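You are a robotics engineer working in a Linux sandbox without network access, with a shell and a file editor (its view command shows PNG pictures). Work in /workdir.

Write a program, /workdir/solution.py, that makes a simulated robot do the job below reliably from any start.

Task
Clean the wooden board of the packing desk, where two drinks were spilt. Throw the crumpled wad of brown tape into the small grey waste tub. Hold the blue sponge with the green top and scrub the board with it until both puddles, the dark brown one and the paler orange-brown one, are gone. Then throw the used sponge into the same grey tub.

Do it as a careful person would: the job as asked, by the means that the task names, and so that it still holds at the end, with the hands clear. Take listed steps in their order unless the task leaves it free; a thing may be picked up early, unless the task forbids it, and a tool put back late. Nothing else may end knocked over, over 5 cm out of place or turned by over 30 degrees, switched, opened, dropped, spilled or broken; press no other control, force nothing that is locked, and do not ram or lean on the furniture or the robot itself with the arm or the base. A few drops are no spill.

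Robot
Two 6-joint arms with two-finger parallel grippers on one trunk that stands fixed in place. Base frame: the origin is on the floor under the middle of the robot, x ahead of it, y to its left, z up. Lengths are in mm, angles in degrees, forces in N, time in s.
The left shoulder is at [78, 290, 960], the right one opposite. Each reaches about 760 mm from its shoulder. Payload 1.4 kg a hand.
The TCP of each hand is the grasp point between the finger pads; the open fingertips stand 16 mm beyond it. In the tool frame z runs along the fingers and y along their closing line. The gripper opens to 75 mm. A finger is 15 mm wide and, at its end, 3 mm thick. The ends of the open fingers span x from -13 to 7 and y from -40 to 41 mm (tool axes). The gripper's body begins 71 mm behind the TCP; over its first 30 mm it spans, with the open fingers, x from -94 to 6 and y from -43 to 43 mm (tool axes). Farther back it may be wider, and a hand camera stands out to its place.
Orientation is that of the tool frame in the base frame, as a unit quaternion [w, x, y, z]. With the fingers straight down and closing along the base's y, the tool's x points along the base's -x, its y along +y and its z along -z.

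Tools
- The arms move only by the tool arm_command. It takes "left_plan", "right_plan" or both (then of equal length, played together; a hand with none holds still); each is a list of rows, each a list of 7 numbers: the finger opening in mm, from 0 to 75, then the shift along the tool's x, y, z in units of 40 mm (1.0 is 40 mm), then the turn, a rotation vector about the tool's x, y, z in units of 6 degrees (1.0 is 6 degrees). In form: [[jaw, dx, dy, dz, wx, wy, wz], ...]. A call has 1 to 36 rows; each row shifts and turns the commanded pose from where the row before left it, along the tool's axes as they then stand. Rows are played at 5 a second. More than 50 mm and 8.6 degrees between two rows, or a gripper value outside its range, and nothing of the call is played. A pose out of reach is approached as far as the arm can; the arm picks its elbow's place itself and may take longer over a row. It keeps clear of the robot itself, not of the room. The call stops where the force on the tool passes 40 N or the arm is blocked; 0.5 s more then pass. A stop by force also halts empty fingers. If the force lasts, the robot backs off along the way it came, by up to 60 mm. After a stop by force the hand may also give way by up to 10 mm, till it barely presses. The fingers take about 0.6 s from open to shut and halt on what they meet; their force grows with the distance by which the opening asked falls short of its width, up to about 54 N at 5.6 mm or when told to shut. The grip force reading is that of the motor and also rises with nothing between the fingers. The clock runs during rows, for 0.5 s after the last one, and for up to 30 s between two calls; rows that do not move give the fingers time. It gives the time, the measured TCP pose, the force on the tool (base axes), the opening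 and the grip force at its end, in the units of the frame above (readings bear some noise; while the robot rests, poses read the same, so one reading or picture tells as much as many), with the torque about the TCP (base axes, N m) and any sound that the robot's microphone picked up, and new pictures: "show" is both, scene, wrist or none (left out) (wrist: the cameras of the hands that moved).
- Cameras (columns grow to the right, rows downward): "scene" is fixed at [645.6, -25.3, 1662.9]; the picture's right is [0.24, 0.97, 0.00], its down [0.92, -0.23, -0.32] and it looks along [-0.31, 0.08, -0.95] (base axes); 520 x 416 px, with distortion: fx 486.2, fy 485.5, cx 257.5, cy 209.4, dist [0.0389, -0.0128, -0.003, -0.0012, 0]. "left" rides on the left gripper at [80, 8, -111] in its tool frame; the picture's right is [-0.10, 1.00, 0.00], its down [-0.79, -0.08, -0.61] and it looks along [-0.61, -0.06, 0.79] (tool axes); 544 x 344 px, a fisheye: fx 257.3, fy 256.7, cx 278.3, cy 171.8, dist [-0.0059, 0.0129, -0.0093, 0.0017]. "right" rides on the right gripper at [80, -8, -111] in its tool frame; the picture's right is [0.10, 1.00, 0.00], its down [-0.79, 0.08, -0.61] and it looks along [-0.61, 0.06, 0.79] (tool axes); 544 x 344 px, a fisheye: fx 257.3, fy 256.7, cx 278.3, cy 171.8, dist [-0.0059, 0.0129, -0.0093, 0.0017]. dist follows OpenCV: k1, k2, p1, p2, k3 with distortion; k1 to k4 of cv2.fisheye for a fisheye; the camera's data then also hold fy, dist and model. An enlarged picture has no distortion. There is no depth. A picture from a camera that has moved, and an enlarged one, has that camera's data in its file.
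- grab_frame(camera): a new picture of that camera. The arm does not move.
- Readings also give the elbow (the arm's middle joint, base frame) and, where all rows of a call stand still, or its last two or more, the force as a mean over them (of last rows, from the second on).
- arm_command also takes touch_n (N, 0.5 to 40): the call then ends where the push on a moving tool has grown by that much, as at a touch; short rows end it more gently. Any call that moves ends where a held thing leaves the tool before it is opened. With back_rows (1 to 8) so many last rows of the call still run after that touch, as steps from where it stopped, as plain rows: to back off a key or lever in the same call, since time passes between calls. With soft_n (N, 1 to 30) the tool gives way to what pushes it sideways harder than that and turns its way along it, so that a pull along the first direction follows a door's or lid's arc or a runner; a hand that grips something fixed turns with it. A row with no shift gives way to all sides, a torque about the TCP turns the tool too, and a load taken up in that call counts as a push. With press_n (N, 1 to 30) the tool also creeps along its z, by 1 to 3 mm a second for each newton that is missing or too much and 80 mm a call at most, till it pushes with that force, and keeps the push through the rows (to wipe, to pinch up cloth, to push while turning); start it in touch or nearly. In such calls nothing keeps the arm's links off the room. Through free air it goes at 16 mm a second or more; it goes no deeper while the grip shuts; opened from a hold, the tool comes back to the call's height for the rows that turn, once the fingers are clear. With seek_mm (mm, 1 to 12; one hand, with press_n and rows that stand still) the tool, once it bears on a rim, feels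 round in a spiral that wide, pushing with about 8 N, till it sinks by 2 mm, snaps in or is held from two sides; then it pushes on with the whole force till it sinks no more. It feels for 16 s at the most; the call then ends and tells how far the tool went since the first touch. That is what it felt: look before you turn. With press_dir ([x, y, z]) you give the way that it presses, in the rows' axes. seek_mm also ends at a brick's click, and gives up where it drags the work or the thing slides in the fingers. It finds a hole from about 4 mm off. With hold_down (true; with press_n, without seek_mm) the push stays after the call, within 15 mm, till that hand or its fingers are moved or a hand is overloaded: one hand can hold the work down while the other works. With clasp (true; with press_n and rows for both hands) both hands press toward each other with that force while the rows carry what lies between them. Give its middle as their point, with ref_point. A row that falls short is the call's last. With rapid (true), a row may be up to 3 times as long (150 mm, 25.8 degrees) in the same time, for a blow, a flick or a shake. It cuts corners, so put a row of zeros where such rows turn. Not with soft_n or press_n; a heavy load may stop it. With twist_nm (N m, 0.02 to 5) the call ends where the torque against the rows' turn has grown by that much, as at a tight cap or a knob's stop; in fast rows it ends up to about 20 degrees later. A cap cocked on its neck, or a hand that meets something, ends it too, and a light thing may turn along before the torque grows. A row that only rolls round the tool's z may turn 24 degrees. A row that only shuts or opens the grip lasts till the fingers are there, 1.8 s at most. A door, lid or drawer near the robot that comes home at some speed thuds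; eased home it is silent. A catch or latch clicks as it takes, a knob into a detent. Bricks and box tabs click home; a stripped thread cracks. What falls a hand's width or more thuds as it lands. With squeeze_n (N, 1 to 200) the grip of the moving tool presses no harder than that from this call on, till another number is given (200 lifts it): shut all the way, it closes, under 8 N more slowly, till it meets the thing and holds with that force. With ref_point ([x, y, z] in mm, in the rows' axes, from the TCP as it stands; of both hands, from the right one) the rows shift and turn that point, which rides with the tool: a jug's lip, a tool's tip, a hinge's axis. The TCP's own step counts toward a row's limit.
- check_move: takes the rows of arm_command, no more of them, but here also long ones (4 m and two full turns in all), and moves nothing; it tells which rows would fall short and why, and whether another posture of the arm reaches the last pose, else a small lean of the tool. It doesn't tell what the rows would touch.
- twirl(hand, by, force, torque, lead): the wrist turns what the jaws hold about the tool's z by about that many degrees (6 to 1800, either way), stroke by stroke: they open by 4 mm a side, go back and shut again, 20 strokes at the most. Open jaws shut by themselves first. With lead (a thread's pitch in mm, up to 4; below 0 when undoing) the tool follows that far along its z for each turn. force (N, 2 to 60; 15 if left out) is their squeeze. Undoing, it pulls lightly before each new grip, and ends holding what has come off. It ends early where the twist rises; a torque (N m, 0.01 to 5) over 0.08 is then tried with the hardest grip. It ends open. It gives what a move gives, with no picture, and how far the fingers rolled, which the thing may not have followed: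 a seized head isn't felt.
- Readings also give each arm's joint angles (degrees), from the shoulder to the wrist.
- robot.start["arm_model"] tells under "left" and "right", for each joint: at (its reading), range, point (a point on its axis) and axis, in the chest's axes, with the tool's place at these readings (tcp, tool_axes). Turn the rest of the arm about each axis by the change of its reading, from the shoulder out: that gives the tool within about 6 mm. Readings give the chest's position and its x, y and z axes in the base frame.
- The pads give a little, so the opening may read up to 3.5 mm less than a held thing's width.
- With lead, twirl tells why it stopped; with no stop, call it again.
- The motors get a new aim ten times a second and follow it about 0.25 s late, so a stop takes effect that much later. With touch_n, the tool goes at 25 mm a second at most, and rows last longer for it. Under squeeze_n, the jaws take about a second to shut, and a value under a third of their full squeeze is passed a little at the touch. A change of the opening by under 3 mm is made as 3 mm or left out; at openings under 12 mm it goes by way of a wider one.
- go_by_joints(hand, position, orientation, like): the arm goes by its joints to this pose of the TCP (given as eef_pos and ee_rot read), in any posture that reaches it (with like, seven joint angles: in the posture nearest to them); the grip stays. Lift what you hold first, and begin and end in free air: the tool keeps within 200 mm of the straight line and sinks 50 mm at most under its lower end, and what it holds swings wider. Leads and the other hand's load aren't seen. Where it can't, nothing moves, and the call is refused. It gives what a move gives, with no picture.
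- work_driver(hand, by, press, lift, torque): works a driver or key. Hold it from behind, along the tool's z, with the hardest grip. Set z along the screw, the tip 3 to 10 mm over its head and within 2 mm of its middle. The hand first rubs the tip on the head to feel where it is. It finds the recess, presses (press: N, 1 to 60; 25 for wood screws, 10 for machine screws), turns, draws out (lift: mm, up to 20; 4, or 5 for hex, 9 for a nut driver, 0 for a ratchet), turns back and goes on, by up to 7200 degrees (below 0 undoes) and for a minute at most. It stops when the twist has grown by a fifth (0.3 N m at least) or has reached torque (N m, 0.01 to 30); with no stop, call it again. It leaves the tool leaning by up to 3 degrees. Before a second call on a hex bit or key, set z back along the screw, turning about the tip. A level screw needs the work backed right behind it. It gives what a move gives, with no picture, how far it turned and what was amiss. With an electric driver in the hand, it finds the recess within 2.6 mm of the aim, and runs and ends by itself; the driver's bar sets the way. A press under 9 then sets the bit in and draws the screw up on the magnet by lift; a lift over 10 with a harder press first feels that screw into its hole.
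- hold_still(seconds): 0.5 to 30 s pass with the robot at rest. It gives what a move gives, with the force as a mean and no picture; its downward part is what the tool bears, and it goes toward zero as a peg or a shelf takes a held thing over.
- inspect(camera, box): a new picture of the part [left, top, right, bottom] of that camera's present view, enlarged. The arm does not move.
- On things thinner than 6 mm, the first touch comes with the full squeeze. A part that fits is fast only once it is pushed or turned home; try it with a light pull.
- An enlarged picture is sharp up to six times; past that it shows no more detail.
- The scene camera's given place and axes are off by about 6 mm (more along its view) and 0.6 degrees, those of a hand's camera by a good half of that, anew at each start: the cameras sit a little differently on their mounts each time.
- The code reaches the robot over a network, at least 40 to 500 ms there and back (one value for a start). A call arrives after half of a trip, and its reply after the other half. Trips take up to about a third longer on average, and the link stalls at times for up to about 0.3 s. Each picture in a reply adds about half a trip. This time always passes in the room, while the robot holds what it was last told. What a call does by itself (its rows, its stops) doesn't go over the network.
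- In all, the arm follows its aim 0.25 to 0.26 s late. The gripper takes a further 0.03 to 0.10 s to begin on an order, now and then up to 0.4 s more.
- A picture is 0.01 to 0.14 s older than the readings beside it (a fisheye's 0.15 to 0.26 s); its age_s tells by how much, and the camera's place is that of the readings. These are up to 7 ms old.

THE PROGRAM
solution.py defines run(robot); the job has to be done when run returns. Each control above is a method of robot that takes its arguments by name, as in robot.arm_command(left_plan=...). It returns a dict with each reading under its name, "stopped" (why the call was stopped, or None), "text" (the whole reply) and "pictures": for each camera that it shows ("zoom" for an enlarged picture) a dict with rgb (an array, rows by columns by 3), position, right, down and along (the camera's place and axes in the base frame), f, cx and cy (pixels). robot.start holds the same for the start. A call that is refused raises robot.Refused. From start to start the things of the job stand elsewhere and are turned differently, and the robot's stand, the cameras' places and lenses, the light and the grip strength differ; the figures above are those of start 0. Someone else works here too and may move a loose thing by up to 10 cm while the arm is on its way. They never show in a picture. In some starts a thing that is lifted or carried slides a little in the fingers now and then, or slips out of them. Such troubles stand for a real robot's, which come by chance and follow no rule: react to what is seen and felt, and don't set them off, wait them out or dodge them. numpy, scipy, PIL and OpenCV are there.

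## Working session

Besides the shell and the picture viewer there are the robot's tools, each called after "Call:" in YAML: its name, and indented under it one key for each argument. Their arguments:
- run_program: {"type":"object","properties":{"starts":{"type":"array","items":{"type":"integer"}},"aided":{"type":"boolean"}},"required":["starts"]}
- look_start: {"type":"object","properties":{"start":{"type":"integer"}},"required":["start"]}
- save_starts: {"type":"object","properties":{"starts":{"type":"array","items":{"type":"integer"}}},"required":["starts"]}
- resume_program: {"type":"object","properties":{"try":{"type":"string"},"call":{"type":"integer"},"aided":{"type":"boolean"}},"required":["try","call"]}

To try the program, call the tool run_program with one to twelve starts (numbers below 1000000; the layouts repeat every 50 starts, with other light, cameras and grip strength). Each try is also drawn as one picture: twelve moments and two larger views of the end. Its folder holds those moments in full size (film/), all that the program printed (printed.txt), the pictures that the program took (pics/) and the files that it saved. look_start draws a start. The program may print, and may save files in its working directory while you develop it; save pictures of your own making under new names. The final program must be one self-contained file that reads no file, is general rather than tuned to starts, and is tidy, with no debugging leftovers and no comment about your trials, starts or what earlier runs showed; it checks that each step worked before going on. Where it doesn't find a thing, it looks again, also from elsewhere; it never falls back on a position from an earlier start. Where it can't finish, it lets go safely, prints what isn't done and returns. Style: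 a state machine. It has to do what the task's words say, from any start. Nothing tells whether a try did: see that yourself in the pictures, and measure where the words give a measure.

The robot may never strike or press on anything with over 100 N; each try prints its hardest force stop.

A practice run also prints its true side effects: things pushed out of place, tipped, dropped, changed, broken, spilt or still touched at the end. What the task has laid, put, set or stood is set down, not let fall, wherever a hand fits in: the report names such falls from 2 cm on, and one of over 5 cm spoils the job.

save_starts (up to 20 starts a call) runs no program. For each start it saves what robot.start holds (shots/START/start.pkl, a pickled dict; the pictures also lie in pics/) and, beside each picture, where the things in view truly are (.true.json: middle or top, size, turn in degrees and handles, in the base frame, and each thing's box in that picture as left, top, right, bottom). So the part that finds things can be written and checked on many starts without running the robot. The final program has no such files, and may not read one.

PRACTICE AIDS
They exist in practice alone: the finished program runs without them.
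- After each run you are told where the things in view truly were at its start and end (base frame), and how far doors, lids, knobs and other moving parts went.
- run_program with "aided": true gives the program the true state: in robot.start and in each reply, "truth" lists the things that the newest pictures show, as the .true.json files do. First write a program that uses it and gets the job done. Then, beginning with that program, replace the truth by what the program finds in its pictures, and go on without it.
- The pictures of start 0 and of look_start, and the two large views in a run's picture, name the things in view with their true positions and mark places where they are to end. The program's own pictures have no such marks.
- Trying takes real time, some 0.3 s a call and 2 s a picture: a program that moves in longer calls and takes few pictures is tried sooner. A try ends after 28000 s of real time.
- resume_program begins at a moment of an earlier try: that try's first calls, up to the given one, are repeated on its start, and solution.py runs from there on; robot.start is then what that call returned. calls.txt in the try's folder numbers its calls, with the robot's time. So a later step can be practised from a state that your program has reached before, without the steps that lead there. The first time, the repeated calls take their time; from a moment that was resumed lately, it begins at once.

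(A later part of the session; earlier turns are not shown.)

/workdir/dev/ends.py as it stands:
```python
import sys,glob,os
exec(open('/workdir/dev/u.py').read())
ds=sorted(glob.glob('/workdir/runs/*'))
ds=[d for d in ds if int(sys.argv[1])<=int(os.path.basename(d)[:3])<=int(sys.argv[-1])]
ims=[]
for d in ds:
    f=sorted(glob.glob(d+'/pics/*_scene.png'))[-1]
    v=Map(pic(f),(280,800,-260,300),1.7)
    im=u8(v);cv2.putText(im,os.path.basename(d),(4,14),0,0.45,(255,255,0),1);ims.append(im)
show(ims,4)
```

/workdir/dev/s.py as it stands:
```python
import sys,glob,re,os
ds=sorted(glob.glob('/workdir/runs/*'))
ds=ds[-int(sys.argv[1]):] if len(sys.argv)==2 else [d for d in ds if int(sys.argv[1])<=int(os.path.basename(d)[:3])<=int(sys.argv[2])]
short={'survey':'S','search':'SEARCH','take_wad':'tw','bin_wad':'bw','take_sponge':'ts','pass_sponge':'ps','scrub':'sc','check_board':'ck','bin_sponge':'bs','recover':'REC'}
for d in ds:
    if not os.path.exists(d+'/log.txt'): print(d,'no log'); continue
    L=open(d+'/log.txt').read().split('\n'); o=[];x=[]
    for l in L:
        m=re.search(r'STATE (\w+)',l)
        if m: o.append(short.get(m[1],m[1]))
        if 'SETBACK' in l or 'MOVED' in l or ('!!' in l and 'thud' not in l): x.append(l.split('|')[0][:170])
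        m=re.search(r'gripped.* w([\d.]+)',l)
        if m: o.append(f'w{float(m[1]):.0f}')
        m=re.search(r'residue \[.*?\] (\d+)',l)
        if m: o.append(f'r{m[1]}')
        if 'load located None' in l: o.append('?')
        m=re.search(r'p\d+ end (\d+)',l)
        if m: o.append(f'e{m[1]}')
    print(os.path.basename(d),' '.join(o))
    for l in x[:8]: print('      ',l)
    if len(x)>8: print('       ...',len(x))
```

Call:
run_program:
  starts: [82,83,84,85,86,87,88,89,100,101,102,103]
  aided: true

```text
start 82: the program ran to its end; ended at 309 s after 150 calls; force stops 0; side effects: none; picture: runs/038_start82/film.png
truly, at the start (base frame, mm): tape wad middle [467.0, 14.0, 760.0], turned -120.0 degrees; desk waste tub middle [614.0, 50.0, 780.0], turned 142.0 degrees; sponge middle [539.0, 174.0, 766.0]; near dust flap of the y-series carton middle [348.0, 454.0, 867.0], turned to 142.0 degrees (shut 0.0, open 150.0); y-series carton tuck flap middle [471.0, 487.0, 957.0], turned to 18.0 degrees (shut 4.0, open 90.0); y-series carton lid middle [473.0, 486.0, 904.0], turned to 100.0 degrees (shut 0.0, open 175.0); lot k pouch middle [528.0, 420.0, 772.0]; lot k pouch middle [527.0, 420.0, 763.0]; lot k pouch middle [526.0, 417.0, 754.0]
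truly, at the end (base frame, mm): tape wad middle [618.0, 75.0, 764.0], turned -158.0 degrees; desk waste tub middle [615.0, 50.0, 780.0], turned 142.0 degrees; sponge middle [617.0, 40.0, 780.0]; lot k pouch middle [528.0, 420.0, 772.0]; lot k pouch middle [527.0, 420.0, 763.0]; lot k pouch middle [526.0, 417.0, 754.0]; protective film middle [632.0, 313.0, 756.0], its own corners [[552.0, 274.0, 756.0], [604.0, 229.0, 756.0], [707.0, 348.0, 756.0], [655.0, 393.0, 756.0]], 100% lying open; filmed phone screen middle [629.0, 311.0, 754.0], turned -41.0 degrees
truly, parts that move: near dust flap of the y-series carton turns from 0 (shut) to 150 (open) degrees: 142 at the start, 142 to 142 on the way, 142 at the end; y-series carton tuck flap turns from 4 (shut) to 90 (open) degrees: 18 at the start, 18 to 18 on the way, 18 at the end; y-series carton lid turns from 0 (shut) to 175 (open) degrees: 100 at the start, 100 to 100 on the way, 100 at the end; far dust flap of the y-series carton turns from 0 (shut) to 150 (open) degrees: 142 at the start, 142 to 142 on the way, 142 at the end; contact bar turns from 0 (shut) to 110 (open) degrees: 110 at the start, 110 to 110 on the way, 110 at the end; tester switch turns from -12 (shut) to 12 (open) degrees: -12 at the start, -12 to -12 on the way, -12 at the end; test key slides from 0 (shut) to 2 (open) mm: -0 at the start, -0 to -0 on the way, -0 at the end
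Done.

start 83: the program ran to its end; ended at 297 s after 144 calls; force stops 0; side effects: none; picture: runs/038_start83/film.png
truly, at the start (base frame, mm): tape wad middle [436.0, -98.0, 760.0], turned -164.0 degrees; desk waste tub middle [544.0, 8.0, 780.0], turned 150.0 degrees; sponge middle [381.0, 162.0, 766.0]; near dust flap of the y-series carton middle [277.0, 383.0, 867.0], turned to 142.0 degrees (shut 0.0, open 150.0); y-series carton tuck flap middle [400.0, 417.0, 957.0], turned to 18.0 degrees (shut 4.0, open 90.0); y-series carton lid middle [402.0, 416.0, 904.0], turned to 100.0 degrees (shut 0.0, open 175.0); lot k pouch middle [457.0, 350.0, 772.0]; lot k pouch middle [456.0, 349.0, 763.0]; lot k pouch middle [455.0, 347.0, 754.0]; protective film middle [561.0, 243.0, 756.0], its own corners [[481.0, 204.0, 756.0], [533.0, 158.0, 756.0], [636.0, 277.0, 756.0], [584.0, 323.0, 756.0]], 100% lying open; filmed phone screen middle [559.0, 241.0, 754.0], turned -41.0 degrees; tuck-top y-series carton middle [360.0, 460.0, 801.0], turned -47.0 degrees; bare phone screen middle [620.0, 175.0, 754.0], turned -48.0 degrees; silicone work mat middle [633.0, 181.0, 751.0], turned -44.0 degrees; far dust flap of the y-series carton middle [442.0, 538.0, 867.0], turned to 142.0 degrees (shut 0.0, open 150.0)
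truly, at the end (base frame, mm): tape wad middle [562.0, 49.0, 762.0], turned 168.0 degrees; desk waste tub middle [544.0, 8.0, 780.0], turned 150.0 degrees; sponge middle [544.0, 3.0, 778.0]; y-series carton tuck flap middle [400.0, 417.0, 957.0], turned to 18.0 degrees (shut 4.0, open 90.0); y-series carton lid middle [402.0, 416.0, 904.0], turned to 100.0 degrees (shut 0.0, open 175.0); near dust flap of the y-series carton middle [277.0, 383.0, 867.0], turned to 142.0 degrees (shut 0.0, open 150.0); far dust flap of the y-series carton middle [442.0, 538.0, 867.0], turned to 142.0 degrees (shut 0.0, open 150.0); tuck-top y-series carton middle [360.0, 460.0, 801.0], turned -47.0 degrees; lot k pouch middle [457.0, 350.0, 772.0]; lot k pouch middle [456.0, 349.0, 763.0]; ink pad middle [212.0, 523.0, 756.0], turned -45.0 degrees; rubber stamp middle [276.0, 587.0, 789.0], turned -45.0 degrees; lot k pouch middle [455.0, 347.0, 754.0]; batch card middle [360.0, 672.0, 750.0], turned -45.0 degrees; protective film middle [561.0, 243.0, 756.0], its own corners [[481.0, 204.0, 756.0], [533.0, 158.0, 756.0], [636.0, 277.0, 756.0], [584.0, 323.0, 756.0]], 100% lying open; filmed phone screen middle [559.0, 241.0, 754.0], turned -41.0 degrees
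truly, parts that move: near dust flap of the y-series carton turns from 0 (shut) to 150 (open) degrees: 142 at the start, 142 to 142 on the way, 142 at the end; y-series carton tuck flap turns from 4 (shut) to 90 (open) degrees: 18 at the start, 18 to 18 on the way, 18 at the end; y-series carton lid turns from 0 (shut) to 175 (open) degrees: 100 at the start, 100 to 100 on the way, 100 at the end; far dust flap of the y-series carton turns from 0 (shut) to 150 (open) degrees: 142 at the start, 142 to 142 on the way, 142 at the end; contact bar turns from 0 (shut) to 110 (open) degrees: 110 at the start, 110 to 110 on the way, 110 at the end; tester switch turns from -12 (shut) to 12 (open) degrees: -12 at the start, -12 to -12 on the way, -12 at the end
Done.

start 84: the program ran to its end; ended at 256 s after 122 calls; force stops 0; side effects: none; picture: runs/038_start84/film.png
truly, at the start (base frame, mm): tape wad middle [540.0, -160.0, 760.0], turned 45.0 degrees; desk waste tub middle [587.0, -35.0, 780.0], turned 45.0 degrees; sponge middle [473.0, 87.0, 766.0]; near dust flap of the y-series carton middle [313.0, 348.0, 867.0], turned to 142.0 degrees (shut 0.0, open 150.0); y-series carton tuck flap middle [436.0, 381.0, 957.0], turned to 18.0 degrees (shut 4.0, open 90.0); y-series carton lid middle [437.0, 380.0, 904.0], turned to 100.0 degrees (shut 0.0, open 175.0); lot k pouch middle [493.0, 314.0, 772.0]; lot k pouch middle [492.0, 313.0, 763.0]; lot k pouch middle [490.0, 311.0, 754.0]; tuck-top y-series carton middle [396.0, 424.0, 801.0], turned -47.0 degrees; protective film middle [597.0, 207.0, 756.0], its own corners [[516.0, 168.0, 756.0], [568.0, 123.0, 756.0], [672.0, 242.0, 756.0], [620.0, 287.0, 756.0]], 100% lying open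; filmed phone screen middle [594.0, 205.0, 754.0], turned -41.0 degrees
truly, at the end (base frame, mm): tape wad middle [610.0, -67.0, 764.0], turned 171.0 degrees; desk waste tub middle [587.0, -35.0, 780.0], turned 45.0 degrees; sponge middle [587.0, -35.0, 778.0]; y-series carton tuck flap middle [436.0, 381.0, 957.0], turned to 18.0 degrees (shut 4.0, open 90.0); near dust flap of the y-series carton middle [313.0, 348.0, 867.0], turned to 142.0 degrees (shut 0.0, open 150.0); y-series carton lid middle [437.0, 380.0, 904.0], turned to 100.0 degrees (shut 0.0, open 175.0); tuck-top y-series carton middle [396.0, 424.0, 801.0], turned -47.0 degrees; far dust flap of the y-series carton middle [478.0, 502.0, 867.0], turned to 142.0 degrees (shut 0.0, open 150.0); ink pad middle [247.0, 488.0, 756.0], turned -45.0 degrees; rubber stamp middle [311.0, 552.0, 789.0], turned -45.0 degrees; lot k pouch middle [493.0, 314.0, 772.0]; lot k pouch middle [492.0, 313.0, 763.0]; lot k pouch middle [490.0, 311.0, 754.0]; batch card middle [396.0, 636.0, 750.0], turned -45.0 degrees; protective film middle [597.0, 207.0, 756.0], its own corners [[516.0, 168.0, 756.0], [568.0, 123.0, 756.0], [672.0, 242.0, 756.0], [620.0, 287.0, 756.0]], 100% lying open; filmed phone screen middle [594.0, 205.0, 754.0], turned -41.0 degrees
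truly, parts that move: near dust flap of the y-series carton turns from 0 (shut) to 150 (open) degrees: 142 at the start, 142 to 142 on the way, 142 at the end; y-series carton tuck flap turns from 4 (shut) to 90 (open) degrees: 18 at the start, 18 to 18 on the way, 18 at the end; y-series carton lid turns from 0 (shut) to 175 (open) degrees: 100 at the start, 100 to 100 on the way, 100 at the end; far dust flap of the y-series carton turns from 0 (shut) to 150 (open) degrees: 142 at the start, 142 to 142 on the way, 142 at the end; contact bar turns from 0 (shut) to 110 (open) degrees: 110 at the start, 110 to 110 on the way, 110 at the end; tester switch turns from -12 (shut) to 12 (open) degrees: -12 at the start, -12 to -12 on the way, -12 at the end
Done.

start 85: the program ran to its end; ended at 270 s after 139 calls; force stops 0; side effects: none; picture: runs/038_start85/film.png
truly, at the start (base frame, mm): tape wad middle [485.0, 6.0, 760.0], turned 20.0 degrees; desk waste tub middle [552.0, 71.0, 780.0], turned 45.0 degrees; sponge middle [404.0, 246.0, 766.0]; near dust flap of the y-series carton middle [277.0, 454.0, 867.0], turned to 142.0 degrees (shut 0.0, open 150.0); y-series carton tuck flap middle [400.0, 488.0, 957.0], turned to 18.0 degrees (shut 4.0, open 90.0); y-series carton lid middle [402.0, 486.0, 904.0], turned to 100.0 degrees (shut 0.0, open 175.0); lot k pouch middle [457.0, 420.0, 772.0]; lot k pouch middle [456.0, 420.0, 763.0]; lot k pouch middle [455.0, 418.0, 754.0]; protective film middle [561.0, 314.0, 756.0], its own corners [[481.0, 275.0, 756.0], [533.0, 229.0, 756.0], [636.0, 348.0, 756.0], [584.0, 394.0, 756.0]], 100% lying open; filmed phone screen middle [558.0, 311.0, 754.0], turned -41.0 degrees; bare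 phone screen middle [620.0, 246.0, 754.0], turned -48.0 degrees; tuck-top y-series carton middle [360.0, 530.0, 801.0], turned -47.0 degrees; silicone work mat middle [633.0, 251.0, 751.0], turned -44.0 degrees
truly, at the end (base frame, mm): desk waste tub middle [552.0, 71.0, 780.0], turned 45.0 degrees; sponge middle [554.0, 70.0, 780.0]; y-series carton tuck flap middle [400.0, 488.0, 957.0], turned to 18.0 degrees (shut 4.0, open 90.0); near dust flap of the y-series carton middle [277.0, 454.0, 867.0], turned to 142.0 degrees (shut 0.0, open 150.0); y-series carton lid middle [402.0, 486.0, 904.0], turned to 100.0 degrees (shut 0.0, open 175.0); tuck-top y-series carton middle [360.0, 530.0, 801.0], turned -47.0 degrees; lot k pouch middle [457.0, 420.0, 772.0]; far dust flap of the y-series carton middle [442.0, 608.0, 867.0], turned to 142.0 degrees (shut 0.0, open 150.0); lot k pouch middle [456.0, 420.0, 763.0]; lot k pouch middle [455.0, 418.0, 754.0]; ink pad middle [212.0, 594.0, 756.0], turned -45.0 degrees; rubber stamp middle [276.0, 658.0, 789.0], turned -45.0 degrees; protective film middle [561.0, 314.0, 756.0], its own corners [[481.0, 275.0, 756.0], [533.0, 229.0, 756.0], [636.0, 348.0, 756.0], [584.0, 394.0, 756.0]], 100% lying open; filmed phone screen middle [558.0, 311.0, 754.0], turned -41.0 degrees
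truly, parts that move: near dust flap of the y-series carton turns from 0 (shut) to 150 (open) degrees: 142 at the start, 142 to 142 on the way, 142 at the end; y-series carton tuck flap turns from 4 (shut) to 90 (open) degrees: 18 at the start, 18 to 18 on the way, 18 at the end; y-series carton lid turns from 0 (shut) to 175 (open) degrees: 100 at the start, 100 to 100 on the way, 100 at the end; far dust flap of the y-series carton turns from 0 (shut) to 150 (open) degrees: 142 at the start, 142 to 142 on the way, 142 at the end; contact bar turns from 0 (shut) to 110 (open) degrees: 110 at the start, 110 to 110 on the way, 110 at the end; tester switch turns from -12 (shut) to 12 (open) degrees: -12 at the start, -12 to -12 on the way, -12 at the end; test key slides from 0 (shut) to 2 (open) mm: -0 at the start, -0 to -0 on the way, -0 at the end
Done.

start 86: the program ran to its end; ended at 300 s after 138 calls; force stops 0; side effects: none; picture: runs/038_start86/film.png
truly, at the start (base frame, mm): tape wad middle [560.0, -61.0, 760.0], turned 96.0 degrees; desk waste tub middle [673.0, 23.0, 780.0], turned 50.0 degrees; sponge middle [526.0, 151.0, 766.0]; near dust flap of the y-series carton middle [383.0, 419.0, 867.0], turned to 142.0 degrees (shut 0.0, open 150.0); y-series carton tuck flap middle [507.0, 452.0, 957.0], turned to 18.0 degrees (shut 4.0, open 90.0); y-series carton lid middle [508.0, 451.0, 904.0], turned to 100.0 degrees (shut 0.0, open 175.0); lot k pouch middle [564.0, 385.0, 772.0]; lot k pouch middle [563.0, 384.0, 763.0]; lot k pouch middle [561.0, 382.0, 754.0]; tuck-top y-series carton middle [467.0, 495.0, 801.0], turned -47.0 degrees
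truly, at the end (base frame, mm): tape wad middle [678.0, 51.0, 761.0], turned -108.0 degrees; desk waste tub middle [674.0, 25.0, 780.0], turned 50.0 degrees; sponge middle [676.0, 21.0, 780.0]; near dust flap of the y-series carton middle [383.0, 419.0, 867.0], turned to 142.0 degrees (shut 0.0, open 150.0); y-series carton tuck flap middle [507.0, 452.0, 957.0], turned to 18.0 degrees (shut 4.0, open 90.0); y-series carton lid middle [508.0, 451.0, 904.0], turned to 100.0 degrees (shut 0.0, open 175.0); tuck-top y-series carton middle [467.0, 495.0, 801.0], turned -47.0 degrees; ink pad middle [318.0, 559.0, 756.0], turned -45.0 degrees; far dust flap of the y-series carton middle [549.0, 573.0, 867.0], turned to 142.0 degrees (shut 0.0, open 150.0); rubber stamp middle [382.0, 622.0, 789.0], turned -45.0 degrees; lot k pouch middle [564.0, 385.0, 772.0]; lot k pouch middle [563.0, 384.0, 763.0]; lot k pouch middle [561.0, 382.0, 754.0]
truly, parts that move: near dust flap of the y-series carton turns from 0 (shut) to 150 (open) degrees: 142 at the start, 142 to 142 on the way, 142 at the end; y-series carton tuck flap turns from 4 (shut) to 90 (open) degrees: 18 at the start, 18 to 18 on the way, 18 at the end; y-series carton lid turns from 0 (shut) to 175 (open) degrees: 100 at the start, 100 to 100 on the way, 100 at the end; far dust flap of the y-series carton turns from 0 (shut) to 150 (open) degrees: 142 at the start, 142 to 142 on the way, 142 at the end; contact bar turns from 0 (shut) to 110 (open) degrees: 110 at the start, 110 to 110 on the way, 110 at the end
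Done.

start 87: the program ran to its end; ended at 283 s after 145 calls; force stops 0; side effects: none; picture: runs/038_start87/film.png
truly, at the start (base frame, mm): tape wad middle [535.0, -111.0, 760.0], turned -68.0 degrees; desk waste tub middle [598.0, -15.0, 780.0], turned 126.0 degrees; sponge middle [429.0, 172.0, 766.0]; near dust flap of the y-series carton middle [348.0, 383.0, 867.0], turned to 142.0 degrees (shut 0.0, open 150.0); y-series carton tuck flap middle [471.0, 417.0, 957.0], turned to 18.0 degrees (shut 4.0, open 90.0); y-series carton lid middle [472.0, 416.0, 904.0], turned to 100.0 degrees (shut 0.0, open 175.0); lot k pouch middle [528.0, 350.0, 772.0]; lot k pouch middle [527.0, 349.0, 763.0]; lot k pouch middle [526.0, 347.0, 754.0]
truly, at the end (base frame, mm): tape wad middle [593.0, 27.0, 763.0], turned -150.0 degrees; desk waste tub middle [597.0, -14.0, 780.0], turned 126.0 degrees; sponge middle [603.0, -7.0, 778.0]; near dust flap of the y-series carton middle [348.0, 383.0, 867.0], turned to 142.0 degrees (shut 0.0, open 150.0); y-series carton tuck flap middle [471.0, 417.0, 957.0], turned to 18.0 degrees (shut 4.0, open 90.0); y-series carton lid middle [472.0, 416.0, 904.0], turned to 100.0 degrees (shut 0.0, open 175.0); tuck-top y-series carton middle [431.0, 460.0, 801.0], turned -47.0 degrees; ink pad middle [283.0, 523.0, 756.0], turned -45.0 degrees; lot k pouch middle [528.0, 350.0, 772.0]; lot k pouch middle [527.0, 349.0, 763.0]; lot k pouch middle [526.0, 347.0, 754.0]
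truly, parts that move: near dust flap of the y-series carton turns from 0 (shut) to 150 (open) degrees: 142 at the start, 142 to 142 on the way, 142 at the end; y-series carton tuck flap turns from 4 (shut) to 90 (open) degrees: 18 at the start, 18 to 18 on the way, 18 at the end; y-series carton lid turns from 0 (shut) to 175 (open) degrees: 100 at the start, 100 to 100 on the way, 100 at the end; far dust flap of the y-series carton turns from 0 (shut) to 150 (open) degrees: 142 at the start, 142 to 142 on the way, 142 at the end; contact bar turns from 0 (shut) to 110 (open) degrees: 110 at the start, 110 to 110 on the way, 110 at the end; tester switch turns from -12 (shut) to 12 (open) degrees: -12 at the start, -12 to -12 on the way, -12 at the end
Done.

start 88: the program ran to its end; ended at 294 s after 145 calls; force stops 0; side effects: none; picture: runs/038_start88/film.png
truly, at the start (base frame, mm): tape wad middle [469.0, -97.0, 760.0], turned 53.0 degrees; desk waste tub middle [552.0, 0.0, 780.0], turned 45.0 degrees; sponge middle [453.0, 108.0, 766.0]; near dust flap of the y-series carton middle [277.0, 383.0, 867.0], turned to 142.0 degrees (shut 0.0, open 150.0); y-series carton tuck flap middle [401.0, 417.0, 957.0], turned to 18.0 degrees (shut 4.0, open 90.0); y-series carton lid middle [402.0, 415.0, 904.0], turned to 100.0 degrees (shut 0.0, open 175.0); lot k pouch middle [458.0, 350.0, 772.0]; lot k pouch middle [457.0, 349.0, 763.0]; lot k pouch middle [455.0, 347.0, 754.0]; protective film middle [561.0, 243.0, 756.0], its own corners [[481.0, 204.0, 756.0], [533.0, 158.0, 756.0], [636.0, 277.0, 756.0], [584.0, 323.0, 756.0]], 100% lying open; filmed phone screen middle [559.0, 240.0, 754.0], turned -41.0 degrees; tuck-top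 y-series carton middle [361.0, 460.0, 801.0], turned -47.0 degrees
truly, at the end (base frame, mm): tape wad middle [564.0, -3.0, 761.0], turned -148.0 degrees; desk waste tub middle [551.0, 0.0, 780.0], turned 45.0 degrees; sponge middle [542.0, -6.0, 781.0]; y-series carton tuck flap middle [401.0, 417.0, 957.0], turned to 18.0 degrees (shut 4.0, open 90.0); y-series carton lid middle [402.0, 415.0, 904.0], turned to 100.0 degrees (shut 0.0, open 175.0); near dust flap of the y-series carton middle [277.0, 383.0, 867.0], turned to 142.0 degrees (shut 0.0, open 150.0); tuck-top y-series carton middle [361.0, 460.0, 801.0], turned -47.0 degrees; lot k pouch middle [458.0, 350.0, 772.0]; lot k pouch middle [457.0, 349.0, 763.0]; lot k pouch middle [455.0, 347.0, 754.0]; protective film middle [561.0, 243.0, 756.0], its own corners [[481.0, 204.0, 756.0], [533.0, 158.0, 756.0], [636.0, 277.0, 756.0], [584.0, 323.0, 756.0]], 100% lying open; filmed phone screen middle [559.0, 240.0, 754.0], turned -41.0 degrees; kitchen scale tare button middle [629.0, 494.0, 769.0], slid to -0.0 (shut 0.0, open 2.0)
truly, parts that move: near dust flap of the y-series carton turns from 0 (shut) to 150 (open) degrees: 142 at the start, 142 to 142 on the way, 142 at the end; y-series carton tuck flap turns from 4 (shut) to 90 (open) degrees: 18 at the start, 18 to 18 on the way, 18 at the end; y-series carton lid turns from 0 (shut) to 175 (open) degrees: 100 at the start, 100 to 100 on the way, 100 at the end; far dust flap of the y-series carton turns from 0 (shut) to 150 (open) degrees: 142 at the start, 142 to 142 on the way, 142 at the end; contact bar turns from 0 (shut) to 110 (open) degrees: 110 at the start, 110 to 110 on the way, 110 at the end; kitchen scale tare button slides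 from 0 (shut) to 2 (open) mm: -0 at the start, -0 to -0 on the way, -0 at the end; tester switch turns from -12 (shut) to 12 (open) degrees: -12 at the start, -12 to -12 on the way, -12 at the end; test key slides from 0 (shut) to 2 (open) mm: -0 at the start, -0 to -0 on the way, -0 at the end
Done.

start 89: the program ran to its end; ended at 241 s after 122 calls; force stops 0; side effects: none; picture: runs/038_start89/film.png
truly, at the start (base frame, mm): tape wad middle [463.0, -42.0, 760.0], turned 100.0 degrees; desk waste tub middle [577.0, -8.0, 780.0], turned 48.0 degrees; sponge middle [414.0, 156.0, 766.0]; near dust flap of the y-series carton middle [277.0, 383.0, 867.0], turned to 142.0 degrees (shut 0.0, open 150.0); y-series carton tuck flap middle [401.0, 417.0, 957.0], turned to 18.0 degrees (shut 4.0, open 90.0); y-series carton lid middle [402.0, 415.0, 904.0], turned to 100.0 degrees (shut 0.0, open 175.0); lot k pouch middle [458.0, 350.0, 772.0]; lot k pouch middle [457.0, 349.0, 763.0]; lot k pouch middle [455.0, 347.0, 754.0]; protective film middle [561.0, 243.0, 756.0], its own corners [[481.0, 204.0, 756.0], [533.0, 158.0, 756.0], [636.0, 277.0, 756.0], [584.0, 323.0, 756.0]], 100% lying open; filmed phone screen middle [559.0, 240.0, 754.0], turned -41.0 degrees; tuck-top y-series carton middle [361.0, 460.0, 801.0], turned -47.0 degrees
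truly, at the end (base frame, mm): tape wad middle [606.0, -23.0, 765.0], turned 68.0 degrees; desk waste tub middle [577.0, -9.0, 780.0], turned 48.0 degrees; sponge middle [570.0, -1.0, 779.0]; y-series carton tuck flap middle [401.0, 417.0, 957.0], turned to 18.0 degrees (shut 4.0, open 90.0); near dust flap of the y-series carton middle [277.0, 383.0, 867.0], turned to 142.0 degrees (shut 0.0, open 150.0); y-series carton lid middle [402.0, 415.0, 904.0], turned to 100.0 degrees (shut 0.0, open 175.0); tuck-top y-series carton middle [361.0, 460.0, 801.0], turned -47.0 degrees; far dust flap of the y-series carton middle [443.0, 537.0, 867.0], turned to 142.0 degrees (shut 0.0, open 150.0); lot k pouch middle [458.0, 350.0, 772.0]; lot k pouch middle [457.0, 349.0, 763.0]; ink pad middle [212.0, 523.0, 756.0], turned -45.0 degrees; lot k pouch middle [455.0, 347.0, 754.0]; rubber stamp middle [276.0, 587.0, 789.0], turned -45.0 degrees; batch card middle [361.0, 672.0, 750.0], turned -45.0 degrees; protective film middle [561.0, 243.0, 756.0], its own corners [[481.0, 204.0, 756.0], [533.0, 158.0, 756.0], [636.0, 277.0, 756.0], [584.0, 323.0, 756.0]], 100% lying open; filmed phone screen middle [559.0, 240.0, 754.0], turned -41.0 degrees
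truly, parts that move: near dust flap of the y-series carton turns from 0 (shut) to 150 (open) degrees: 142 at the start, 142 to 142 on the way, 142 at the end; y-series carton tuck flap turns from 4 (shut) to 90 (open) degrees: 18 at the start, 18 to 18 on the way, 18 at the end; y-series carton lid turns from 0 (shut) to 175 (open) degrees: 100 at the start, 100 to 100 on the way, 100 at the end; far dust flap of the y-series carton turns from 0 (shut) to 150 (open) degrees: 142 at the start, 142 to 142 on the way, 142 at the end; contact bar turns from 0 (shut) to 110 (open) degrees: 110 at the start, 110 to 110 on the way, 110 at the end; tester switch turns from -12 (shut) to 12 (open) degrees: -12 at the start, -12 to -12 on the way, -12 at the end
Done.

start 100: the program ran to its end; ended at 359 s after 181 calls; force stops 0; side effects: none; picture: runs/038_start100/film.png
truly, at the start (base frame, mm): tape wad middle [454.0, -76.0, 760.0], turned 140.0 degrees; desk waste tub middle [542.0, -18.0, 780.0], turned -50.0 degrees; sponge middle [402.0, 207.0, 766.0]; near dust flap of the y-series carton middle [313.0, 419.0, 867.0], turned to 142.0 degrees (shut 0.0, open 150.0); y-series carton tuck flap middle [436.0, 452.0, 957.0], turned to 18.0 degrees (shut 4.0, open 90.0); y-series carton lid middle [437.0, 451.0, 904.0], turned to 100.0 degrees (shut 0.0, open 175.0); lot k pouch middle [493.0, 385.0, 772.0]; lot k pouch middle [492.0, 384.0, 763.0]; lot k pouch middle [490.0, 382.0, 754.0]; protective film middle [597.0, 278.0, 756.0], its own corners [[516.0, 239.0, 756.0], [568.0, 194.0, 756.0], [672.0, 313.0, 756.0], [620.0, 358.0, 756.0]], 100% lying open; filmed phone screen middle [594.0, 276.0, 754.0], turned -41.0 degrees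; tuck-top y-series carton middle [396.0, 495.0, 801.0], turned -47.0 degrees; bare phone screen middle [655.0, 210.0, 754.0], turned -48.0 degrees
truly, at the end (base frame, mm): tape wad middle [587.0, -1.0, 763.0], turned -50.0 degrees; desk waste tub middle [533.0, -13.0, 780.0], turned -53.0 degrees; sponge middle [517.0, -11.0, 770.0]; near dust flap of the y-series carton middle [313.0, 419.0, 867.0], turned to 142.0 degrees (shut 0.0, open 150.0); y-series carton tuck flap middle [436.0, 452.0, 957.0], turned to 18.0 degrees (shut 4.0, open 90.0); y-series carton lid middle [437.0, 451.0, 904.0], turned to 100.0 degrees (shut 0.0, open 175.0); tuck-top y-series carton middle [396.0, 495.0, 801.0], turned -47.0 degrees; lot k pouch middle [493.0, 385.0, 772.0]; ink pad middle [247.0, 559.0, 756.0], turned -45.0 degrees; lot k pouch middle [492.0, 384.0, 763.0]; lot k pouch middle [490.0, 382.0, 754.0]; protective film middle [597.0, 278.0, 756.0], its own corners [[516.0, 239.0, 756.0], [568.0, 194.0, 756.0], [672.0, 313.0, 756.0], [620.0, 358.0, 756.0]], 100% lying open; filmed phone screen middle [594.0, 276.0, 754.0], turned -41.0 degrees
truly, parts that move: near dust flap of the y-series carton turns from 0 (shut) to 150 (open) degrees: 142 at the start, 142 to 142 on the way, 142 at the end; y-series carton tuck flap turns from 4 (shut) to 90 (open) degrees: 18 at the start, 18 to 18 on the way, 18 at the end; y-series carton lid turns from 0 (shut) to 175 (open) degrees: 100 at the start, 100 to 100 on the way, 100 at the end; far dust flap of the y-series carton turns from 0 (shut) to 150 (open) degrees: 142 at the start, 142 to 142 on the way, 142 at the end; tester switch turns from -12 (shut) to 12 (open) degrees: -12 at the start, -12 to -12 on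 the way, -12 at the end
Done.

start 101: the program ran to its end; ended at 246 s after 123 calls; force stops 0; side effects: none; picture: runs/038_start101/film.png
truly, at the start (base frame, mm): tape wad middle [428.0, -73.0, 760.0], turned -166.0 degrees; desk waste tub middle [550.0, -21.0, 780.0], turned 51.0 degrees; sponge middle [415.0, 148.0, 766.0]; near dust flap of the y-series carton middle [277.0, 383.0, 867.0], turned to 142.0 degrees (shut 0.0, open 150.0); y-series carton tuck flap middle [400.0, 417.0, 957.0], turned to 18.0 degrees (shut 4.0, open 90.0); y-series carton lid middle [402.0, 416.0, 904.0], turned to 100.0 degrees (shut 0.0, open 175.0); lot k pouch middle [457.0, 350.0, 772.0]; lot k pouch middle [456.0, 349.0, 763.0]; lot k pouch middle [455.0, 347.0, 754.0]; protective film middle [561.0, 243.0, 756.0], its own corners [[481.0, 204.0, 756.0], [533.0, 158.0, 756.0], [636.0, 277.0, 756.0], [584.0, 323.0, 756.0]], 100% lying open; filmed phone screen middle [559.0, 241.0, 754.0], turned -41.0 degrees; bare phone screen middle [620.0, 175.0, 754.0], turned -48.0 degrees
truly, at the end (base frame, mm): tape wad middle [536.0, -9.0, 765.0], turned -144.0 degrees; desk waste tub middle [546.0, -4.0, 780.0], turned 51.0 degrees; sponge middle [563.0, -1.0, 786.0]; y-series carton tuck flap middle [400.0, 417.0, 957.0], turned to 18.0 degrees (shut 4.0, open 90.0); near dust flap of the y-series carton middle [277.0, 383.0, 867.0], turned to 142.0 degrees (shut 0.0, open 150.0); y-series carton lid middle [402.0, 416.0, 904.0], turned to 100.0 degrees (shut 0.0, open 175.0); tuck-top y-series carton middle [360.0, 460.0, 801.0], turned -47.0 degrees; far dust flap of the y-series carton middle [442.0, 538.0, 867.0], turned to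 142.0 degrees (shut 0.0, open 150.0); lot k pouch middle [457.0, 350.0, 772.0]; lot k pouch middle [456.0, 349.0, 763.0]; ink pad middle [212.0, 523.0, 756.0], turned -45.0 degrees; rubber stamp middle [276.0, 587.0, 789.0], turned -45.0 degrees; lot k pouch middle [455.0, 347.0, 754.0]; batch card middle [360.0, 672.0, 750.0], turned -45.0 degrees; protective film middle [561.0, 243.0, 756.0], its own corners [[481.0, 204.0, 756.0], [533.0, 158.0, 756.0], [636.0, 277.0, 756.0], [584.0, 323.0, 756.0]], 100% lying open; filmed phone screen middle [559.0, 241.0, 754.0], turned -41.0 degrees
truly, parts that move: near dust flap of the y-series carton turns from 0 (shut) to 150 (open) degrees: 142 at the start, 142 to 142 on the way, 142 at the end; y-series carton tuck flap turns from 4 (shut) to 90 (open) degrees: 18 at the start, 18 to 18 on the way, 18 at the end; y-series carton lid turns from 0 (shut) to 175 (open) degrees: 100 at the start, 100 to 100 on the way, 100 at the end; far dust flap of the y-series carton turns from 0 (shut) to 150 (open) degrees: 142 at the start, 142 to 142 on the way, 142 at the end; contact bar turns from 0 (shut) to 110 (open) degrees: 110 at the start, 110 to 110 on the way, 110 at the end
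Done.

start 102: the program ran to its end; ended at 444 s after 227 calls; force stops 0; side effects: none; picture: runs/038_start102/film.png
truly, at the start (base frame, mm): tape wad middle [427.0, -9.0, 760.0], turned 114.0 degrees; desk waste tub middle [546.0, 55.0, 780.0], turned -54.0 degrees; sponge middle [467.0, 169.0, 766.0]; near dust flap of the y-series carton middle [277.0, 454.0, 867.0], turned to 142.0 degrees (shut 0.0, open 150.0); y-series carton tuck flap middle [400.0, 488.0, 957.0], turned to 18.0 degrees (shut 4.0, open 90.0); y-series carton lid middle [402.0, 486.0, 904.0], turned to 100.0 degrees (shut 0.0, open 175.0); lot k pouch middle [457.0, 420.0, 772.0]; lot k pouch middle [456.0, 420.0, 763.0]; lot k pouch middle [455.0, 418.0, 754.0]; protective film middle [561.0, 314.0, 756.0], its own corners [[481.0, 275.0, 756.0], [533.0, 229.0, 756.0], [636.0, 348.0, 756.0], [584.0, 394.0, 756.0]], 100% lying open; filmed phone screen middle [558.0, 311.0, 754.0], turned -41.0 degrees; bare phone screen middle [620.0, 246.0, 754.0], turned -48.0 degrees; tuck-top y-series carton middle [360.0, 530.0, 801.0], turned -47.0 degrees; silicone work mat middle [633.0, 251.0, 751.0], turned -44.0 degrees
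truly, at the end (base frame, mm): tape wad middle [610.0, 6.0, 764.0], turned 165.0 degrees; desk waste tub middle [588.0, 4.0, 780.0], turned -45.0 degrees; sponge middle [580.0, 2.0, 780.0]; y-series carton tuck flap middle [400.0, 488.0, 957.0], turned to 18.0 degrees (shut 4.0, open 90.0); near dust flap of the y-series carton middle [277.0, 454.0, 867.0], turned to 142.0 degrees (shut 0.0, open 150.0); y-series carton lid middle [402.0, 486.0, 904.0], turned to 100.0 degrees (shut 0.0, open 175.0); tuck-top y-series carton middle [360.0, 530.0, 801.0], turned -47.0 degrees; lot k pouch middle [457.0, 420.0, 772.0]; lot k pouch middle [456.0, 420.0, 763.0]; lot k pouch middle [455.0, 418.0, 754.0]; ink pad middle [212.0, 594.0, 756.0], turned -45.0 degrees; rubber stamp middle [276.0, 658.0, 789.0], turned -45.0 degrees; protective film middle [561.0, 314.0, 756.0], its own corners [[481.0, 275.0, 756.0], [533.0, 229.0, 756.0], [636.0, 348.0, 756.0], [584.0, 394.0, 756.0]], 100% lying open; filmed phone screen middle [558.0, 311.0, 754.0], turned -41.0 degrees; bare phone screen middle [620.0, 246.0, 754.0], turned -48.0 degrees
truly, parts that move: near dust flap of the y-series carton turns from 0 (shut) to 150 (open) degrees: 142 at the start, 142 to 142 on the way, 142 at the end; y-series carton tuck flap turns from 4 (shut) to 90 (open) degrees: 18 at the start, 18 to 18 on the way, 18 at the end; y-series carton lid turns from 0 (shut) to 175 (open) degrees: 100 at the start, 100 to 100 on the way, 100 at the end; far dust flap of the y-series carton turns from 0 (shut) to 150 (open) degrees: 142 at the start, 142 to 142 on the way, 142 at the end; contact bar turns from 0 (shut) to 110 (open) degrees: 110 at the start, 110 to 110 on the way, 110 at the end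; tester switch turns from -12 (shut) to 12 (open) degrees: -12 at the start, -12 to -12 on the way, -12 at the end; test key slides from 0 (shut) to 2 (open) mm: -0 at the start, -0 to -0 on the way, -0 at the end
take_wad: the tub is not where it was
Done.

start 103: the program ran to its end; ended at 417 s after 173 calls; force stops 0; side effects: none; picture: runs/038_start103/film.png
truly, at the start (base frame, mm): tape wad middle [403.0, -13.0, 760.0], turned 153.0 degrees; desk waste tub middle [547.0, 78.0, 780.0], turned -54.0 degrees; sponge middle [436.0, 158.0, 766.0]; near dust flap of the y-series carton middle [277.0, 454.0, 867.0], turned to 142.0 degrees (shut 0.0, open 150.0); y-series carton tuck flap middle [401.0, 487.0, 957.0], turned to 18.0 degrees (shut 4.0, open 90.0); y-series carton lid middle [402.0, 486.0, 904.0], turned to 100.0 degrees (shut 0.0, open 175.0); protective film middle [561.0, 313.0, 756.0], its own corners [[481.0, 274.0, 756.0], [533.0, 229.0, 756.0], [636.0, 348.0, 756.0], [584.0, 393.0, 756.0]], 100% lying open; filmed phone screen middle [559.0, 311.0, 754.0], turned -41.0 degrees; lot k pouch middle [458.0, 420.0, 772.0]; lot k pouch middle [457.0, 420.0, 763.0]; lot k pouch middle [455.0, 417.0, 754.0]; bare phone screen middle [620.0, 245.0, 754.0], turned -48.0 degrees; silicone work mat middle [633.0, 251.0, 751.0], turned -44.0 degrees; tuck-top y-series carton middle [361.0, 530.0, 801.0], turned -47.0 degrees
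truly, at the end (base frame, mm): tape wad middle [547.0, 110.0, 764.0], turned -110.0 degrees; desk waste tub middle [548.0, 78.0, 780.0], turned -54.0 degrees; sponge middle [548.0, 65.0, 776.0]; y-series carton tuck flap middle [401.0, 487.0, 957.0], turned to 18.0 degrees (shut 4.0, open 90.0); near dust flap of the y-series carton middle [277.0, 454.0, 867.0], turned to 142.0 degrees (shut 0.0, open 150.0); y-series carton lid middle [402.0, 486.0, 904.0], turned to 100.0 degrees (shut 0.0, open 175.0); tuck-top y-series carton middle [361.0, 530.0, 801.0], turned -47.0 degrees; lot k pouch middle [458.0, 420.0, 772.0]; far dust flap of the y-series carton middle [443.0, 608.0, 867.0], turned to 142.0 degrees (shut 0.0, open 150.0); lot k pouch middle [457.0, 420.0, 763.0]; lot k pouch middle [455.0, 417.0, 754.0]; ink pad middle [212.0, 594.0, 756.0], turned -45.0 degrees; rubber stamp middle [276.0, 658.0, 789.0], turned -45.0 degrees; protective film middle [561.0, 313.0, 756.0], its own corners [[481.0, 274.0, 756.0], [533.0, 229.0, 756.0], [636.0, 348.0, 756.0], [584.0, 393.0, 756.0]], 100% lying open; filmed phone screen middle [559.0, 311.0, 754.0], turned -41.0 degrees; bare phone screen middle [620.0, 245.0, 754.0], turned -48.0 degrees
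truly, parts that move: near dust flap of the y-series carton turns from 0 (shut) to 150 (open) degrees: 142 at the start, 142 to 142 on the way, 142 at the end; y-series carton tuck flap turns from 4 (shut) to 90 (open) degrees: 18 at the start, 18 to 18 on the way, 18 at the end; y-series carton lid turns from 0 (shut) to 175 (open) degrees: 100 at the start, 100 to 100 on the way, 100 at the end; far dust flap of the y-series carton turns from 0 (shut) to 150 (open) degrees: 142 at the start, 142 to 142 on the way, 142 at the end; contact bar turns from 0 (shut) to 110 (open) degrees: 110 at the start, 110 to 110 on the way, 110 at the end
Done.
```

```bash
cd /workdir/dev; python3 s.py 38 | cut -c1-330; python3 ends.py 38
```

```text
034_start58 S tw w25 bw S ts ps w33 S ts w33 sc sc ck r0 r404 sc ck r0 r0 bs S e0 e0
034_start59 S tw w25 bw bw S clear_tub S ts ps w31 S ts w30 sc sc ck r0 r0 bs S e0 e0
       #26 t44 p6 TUB MOVED 
034_start60 S tw w25 bw S ts ps w35 S ts w33 sc sc ck r0 r0 bs S e0 e0
034_start61 S tw w26 bw S ts ps w33 S ts w32 sc sc ck r0 r169 sc ck r0 r0 bs S e0 e0
034_start62 S tw w26 bw S ts w33 sc sc ck r0 r0 bs S e0 e0
034_start63 S tw w25 bw bw bw bw bw bw bw bw
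       #27 t48 p6 TUB MOVED 
       #33 t60 p8 TUB MOVED 
       #39 t73 p10 TUB MOVED 
       #45 t85 p12 TUB MOVED 
       #51 t97 p14 TUB MOVED 
       #57 t110 p16 TUB MOVED 
       #63 t123 p18 TUB MOVED 
       #69 t135 p20 TUB MOVED 
034_start64 S tw w25 bw S ts ps w34 S ts w33 sc sc ck r0 r0 bs S e0 e0
034_start65 S tw w25 bw S ts ps w35 S ts w33 sc sc ck r0 r0 bs S e0 e0
034_start66 S tw w25 bw bw S clear_tub S ts ps w34 S ts w32 sc sc ck r0 r119 sc ck r0 r0 bs free_hand S return_tub S ts w32 bs S e0 e9999
       #27 t45 p6 TUB MOVED 
034_start68 S tw w25 bw S ts w34 sc sc ck r0 r0 bs S e0 e0
034_start69 S tw w25 bw S ts w32 sc sc ck r0 r0 bs S e0 e0
034_start70 S tw w25 bw S ts ps w32 S ts w33 sc sc ck r0 r0 bs S e0 e0
035_start61 
036_start61 S lay_sponge_flat S ts w32 sc sc ck r0 r0 bs S e0 e0
037_start63 S tw w25 bw S ts ps w34 S ts w31 sc sc ck r125 r0 sc ck r0 r0 bs S e0 e0
037_start71 S tw w25 bw S ts w32 sc sc ck r0 r0 bs S e0 e0
037_start72 S tw REC S tw w27 bw S ts w34 sc sc ck r0 r0 bs S e0 e0
       #15 t28 p4 SETBACK the tub is not where it was 
037_start73 S tw w33 bw REC S tw w26 bw S ts w31 sc sc ck r0 r0 bs S e0 e0
       #27 t41 p8 SETBACK the right hand is empty 
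037_start74 S tw REC S tw w25 bw S ts ps REC S ts ps w30 S ts w32 sc sc ck r0 r0 bs S e0 e0
       #5 t14 p2 SETBACK the tub is not where it was 
         !! 54 stopped in row 1 (left hand): the force on the tool passed its limit at 40 N (the readings are from after the stop); the commanded pose is now the measured one
       #54 t111 p17 SETBACK the left arm stopped: stopped in row 1 (left hand): the force on the tool passed its limit at 40 N (the readings are from after the stop); the comman
037_start75 S tw w24 bw S ts ps w33 S ts w31 sc sc ck r0 r0 bs S e0 e0
037_start76 S tw w25 bw S ts w32 sc sc ck r0 r0 bs S SEARCH e0 e0
037_start77 S tw w25 bw S ts ps w34 S ts w32 sc sc ck r0 r17 sc ck r21 r0 sc ck r16 r0 sc ck r21 r0 sc ck r22 r0 sc ck r23 r0 bs S e0 e0
037_start78 S tw w25 bw S ts w33 sc sc ck r0 r0 bs S e0 e0
037_start79 S tw w25 bw S ts ps w34 S ts w33 sc sc ck r0 r70 sc ck r0 r0 bs S e0 e0
037_start80 S tw REC S tw w24 bw S ts ps w35 S ts w33 sc sc ck r0 r0 bs S e0 e0
       #5 t13 p2 SETBACK the tub is not where it was 
037_start81 S tw w24 bw S SEARCH tw REC S SEARCH tw REC S SEARCH tw REC S SEARCH tw REC S SEARCH tw REC S SEARCH tw REC S ts ps w34 S ts w34 sc sc ck r0 r0 bs S e0 e0
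       #44 t72 p17 SETBACK the wad is not where it was 
       #57 t91 p25 SETBACK the wad is not where it was 
       #70 t111 p33 SETBACK the wad is not where it was 
       #83 t130 p41 SETBACK the wad is not where it was 
       #96 t150 p49 SETBACK the wad is not where it was 
       #109 t170 p57 SETBACK the wad is not where it was 
038_start100 S tw w25 bw S ts ps w35 S ts w33 sc sc ck r0 r315 sc ck r0 r0 bs bs S e0 e0
       #163 t333 p43 TUB MOVED 
038_start101 S tw w25 bw S ts w32 sc sc ck r0 r0 bs bs S e0 e0
       #108 t219 p31 TUB MOVED 
038_start102 S tw REC S tw w25 bw S clear_tub S ts ps w32 S ts w33 sc sc ck r0 r0 bs free_hand S return_tub S ts w31 bs S e0 e0
       #16 t27 p4 SETBACK the tub is not where it was 
038_start103 S tw w25 bw S ts ps w33 S ts w34 sc sc ck r131 r0 sc ck r0 r0 bs S e0 e0
038_start82 S tw w25 bw S ts ps w33 S ts w33 sc sc ck r0 r0 bs S e0 e0
038_start83 S tw w26 bw S ts ps w32 S ts w33 sc sc ck r0 r0 bs S e0 e0
038_start84 S tw w25 bw S ts w33 sc sc ck r0 r0 bs S e0 e0
038_start85 S tw w25 bw S ts ps w36 S ts w31 sc sc ck r0 r0 bs S e0 e0
038_start86 S tw w24 bw S ts w32 sc sc ck r0 r149 sc ck r0 r0 bs S e0 e0
038_start87 S tw w24 bw S ts ps w34 S ts w32 sc sc ck r0 r0 bs S e0 e0
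038_start88 S tw w25 bw S ts ps w32 S ts w34 sc sc ck r0 r0 bs S e0 e0
038_start89 S tw w26 bw S ts w33 sc sc ck r0 r0 bs S e0 e0
```

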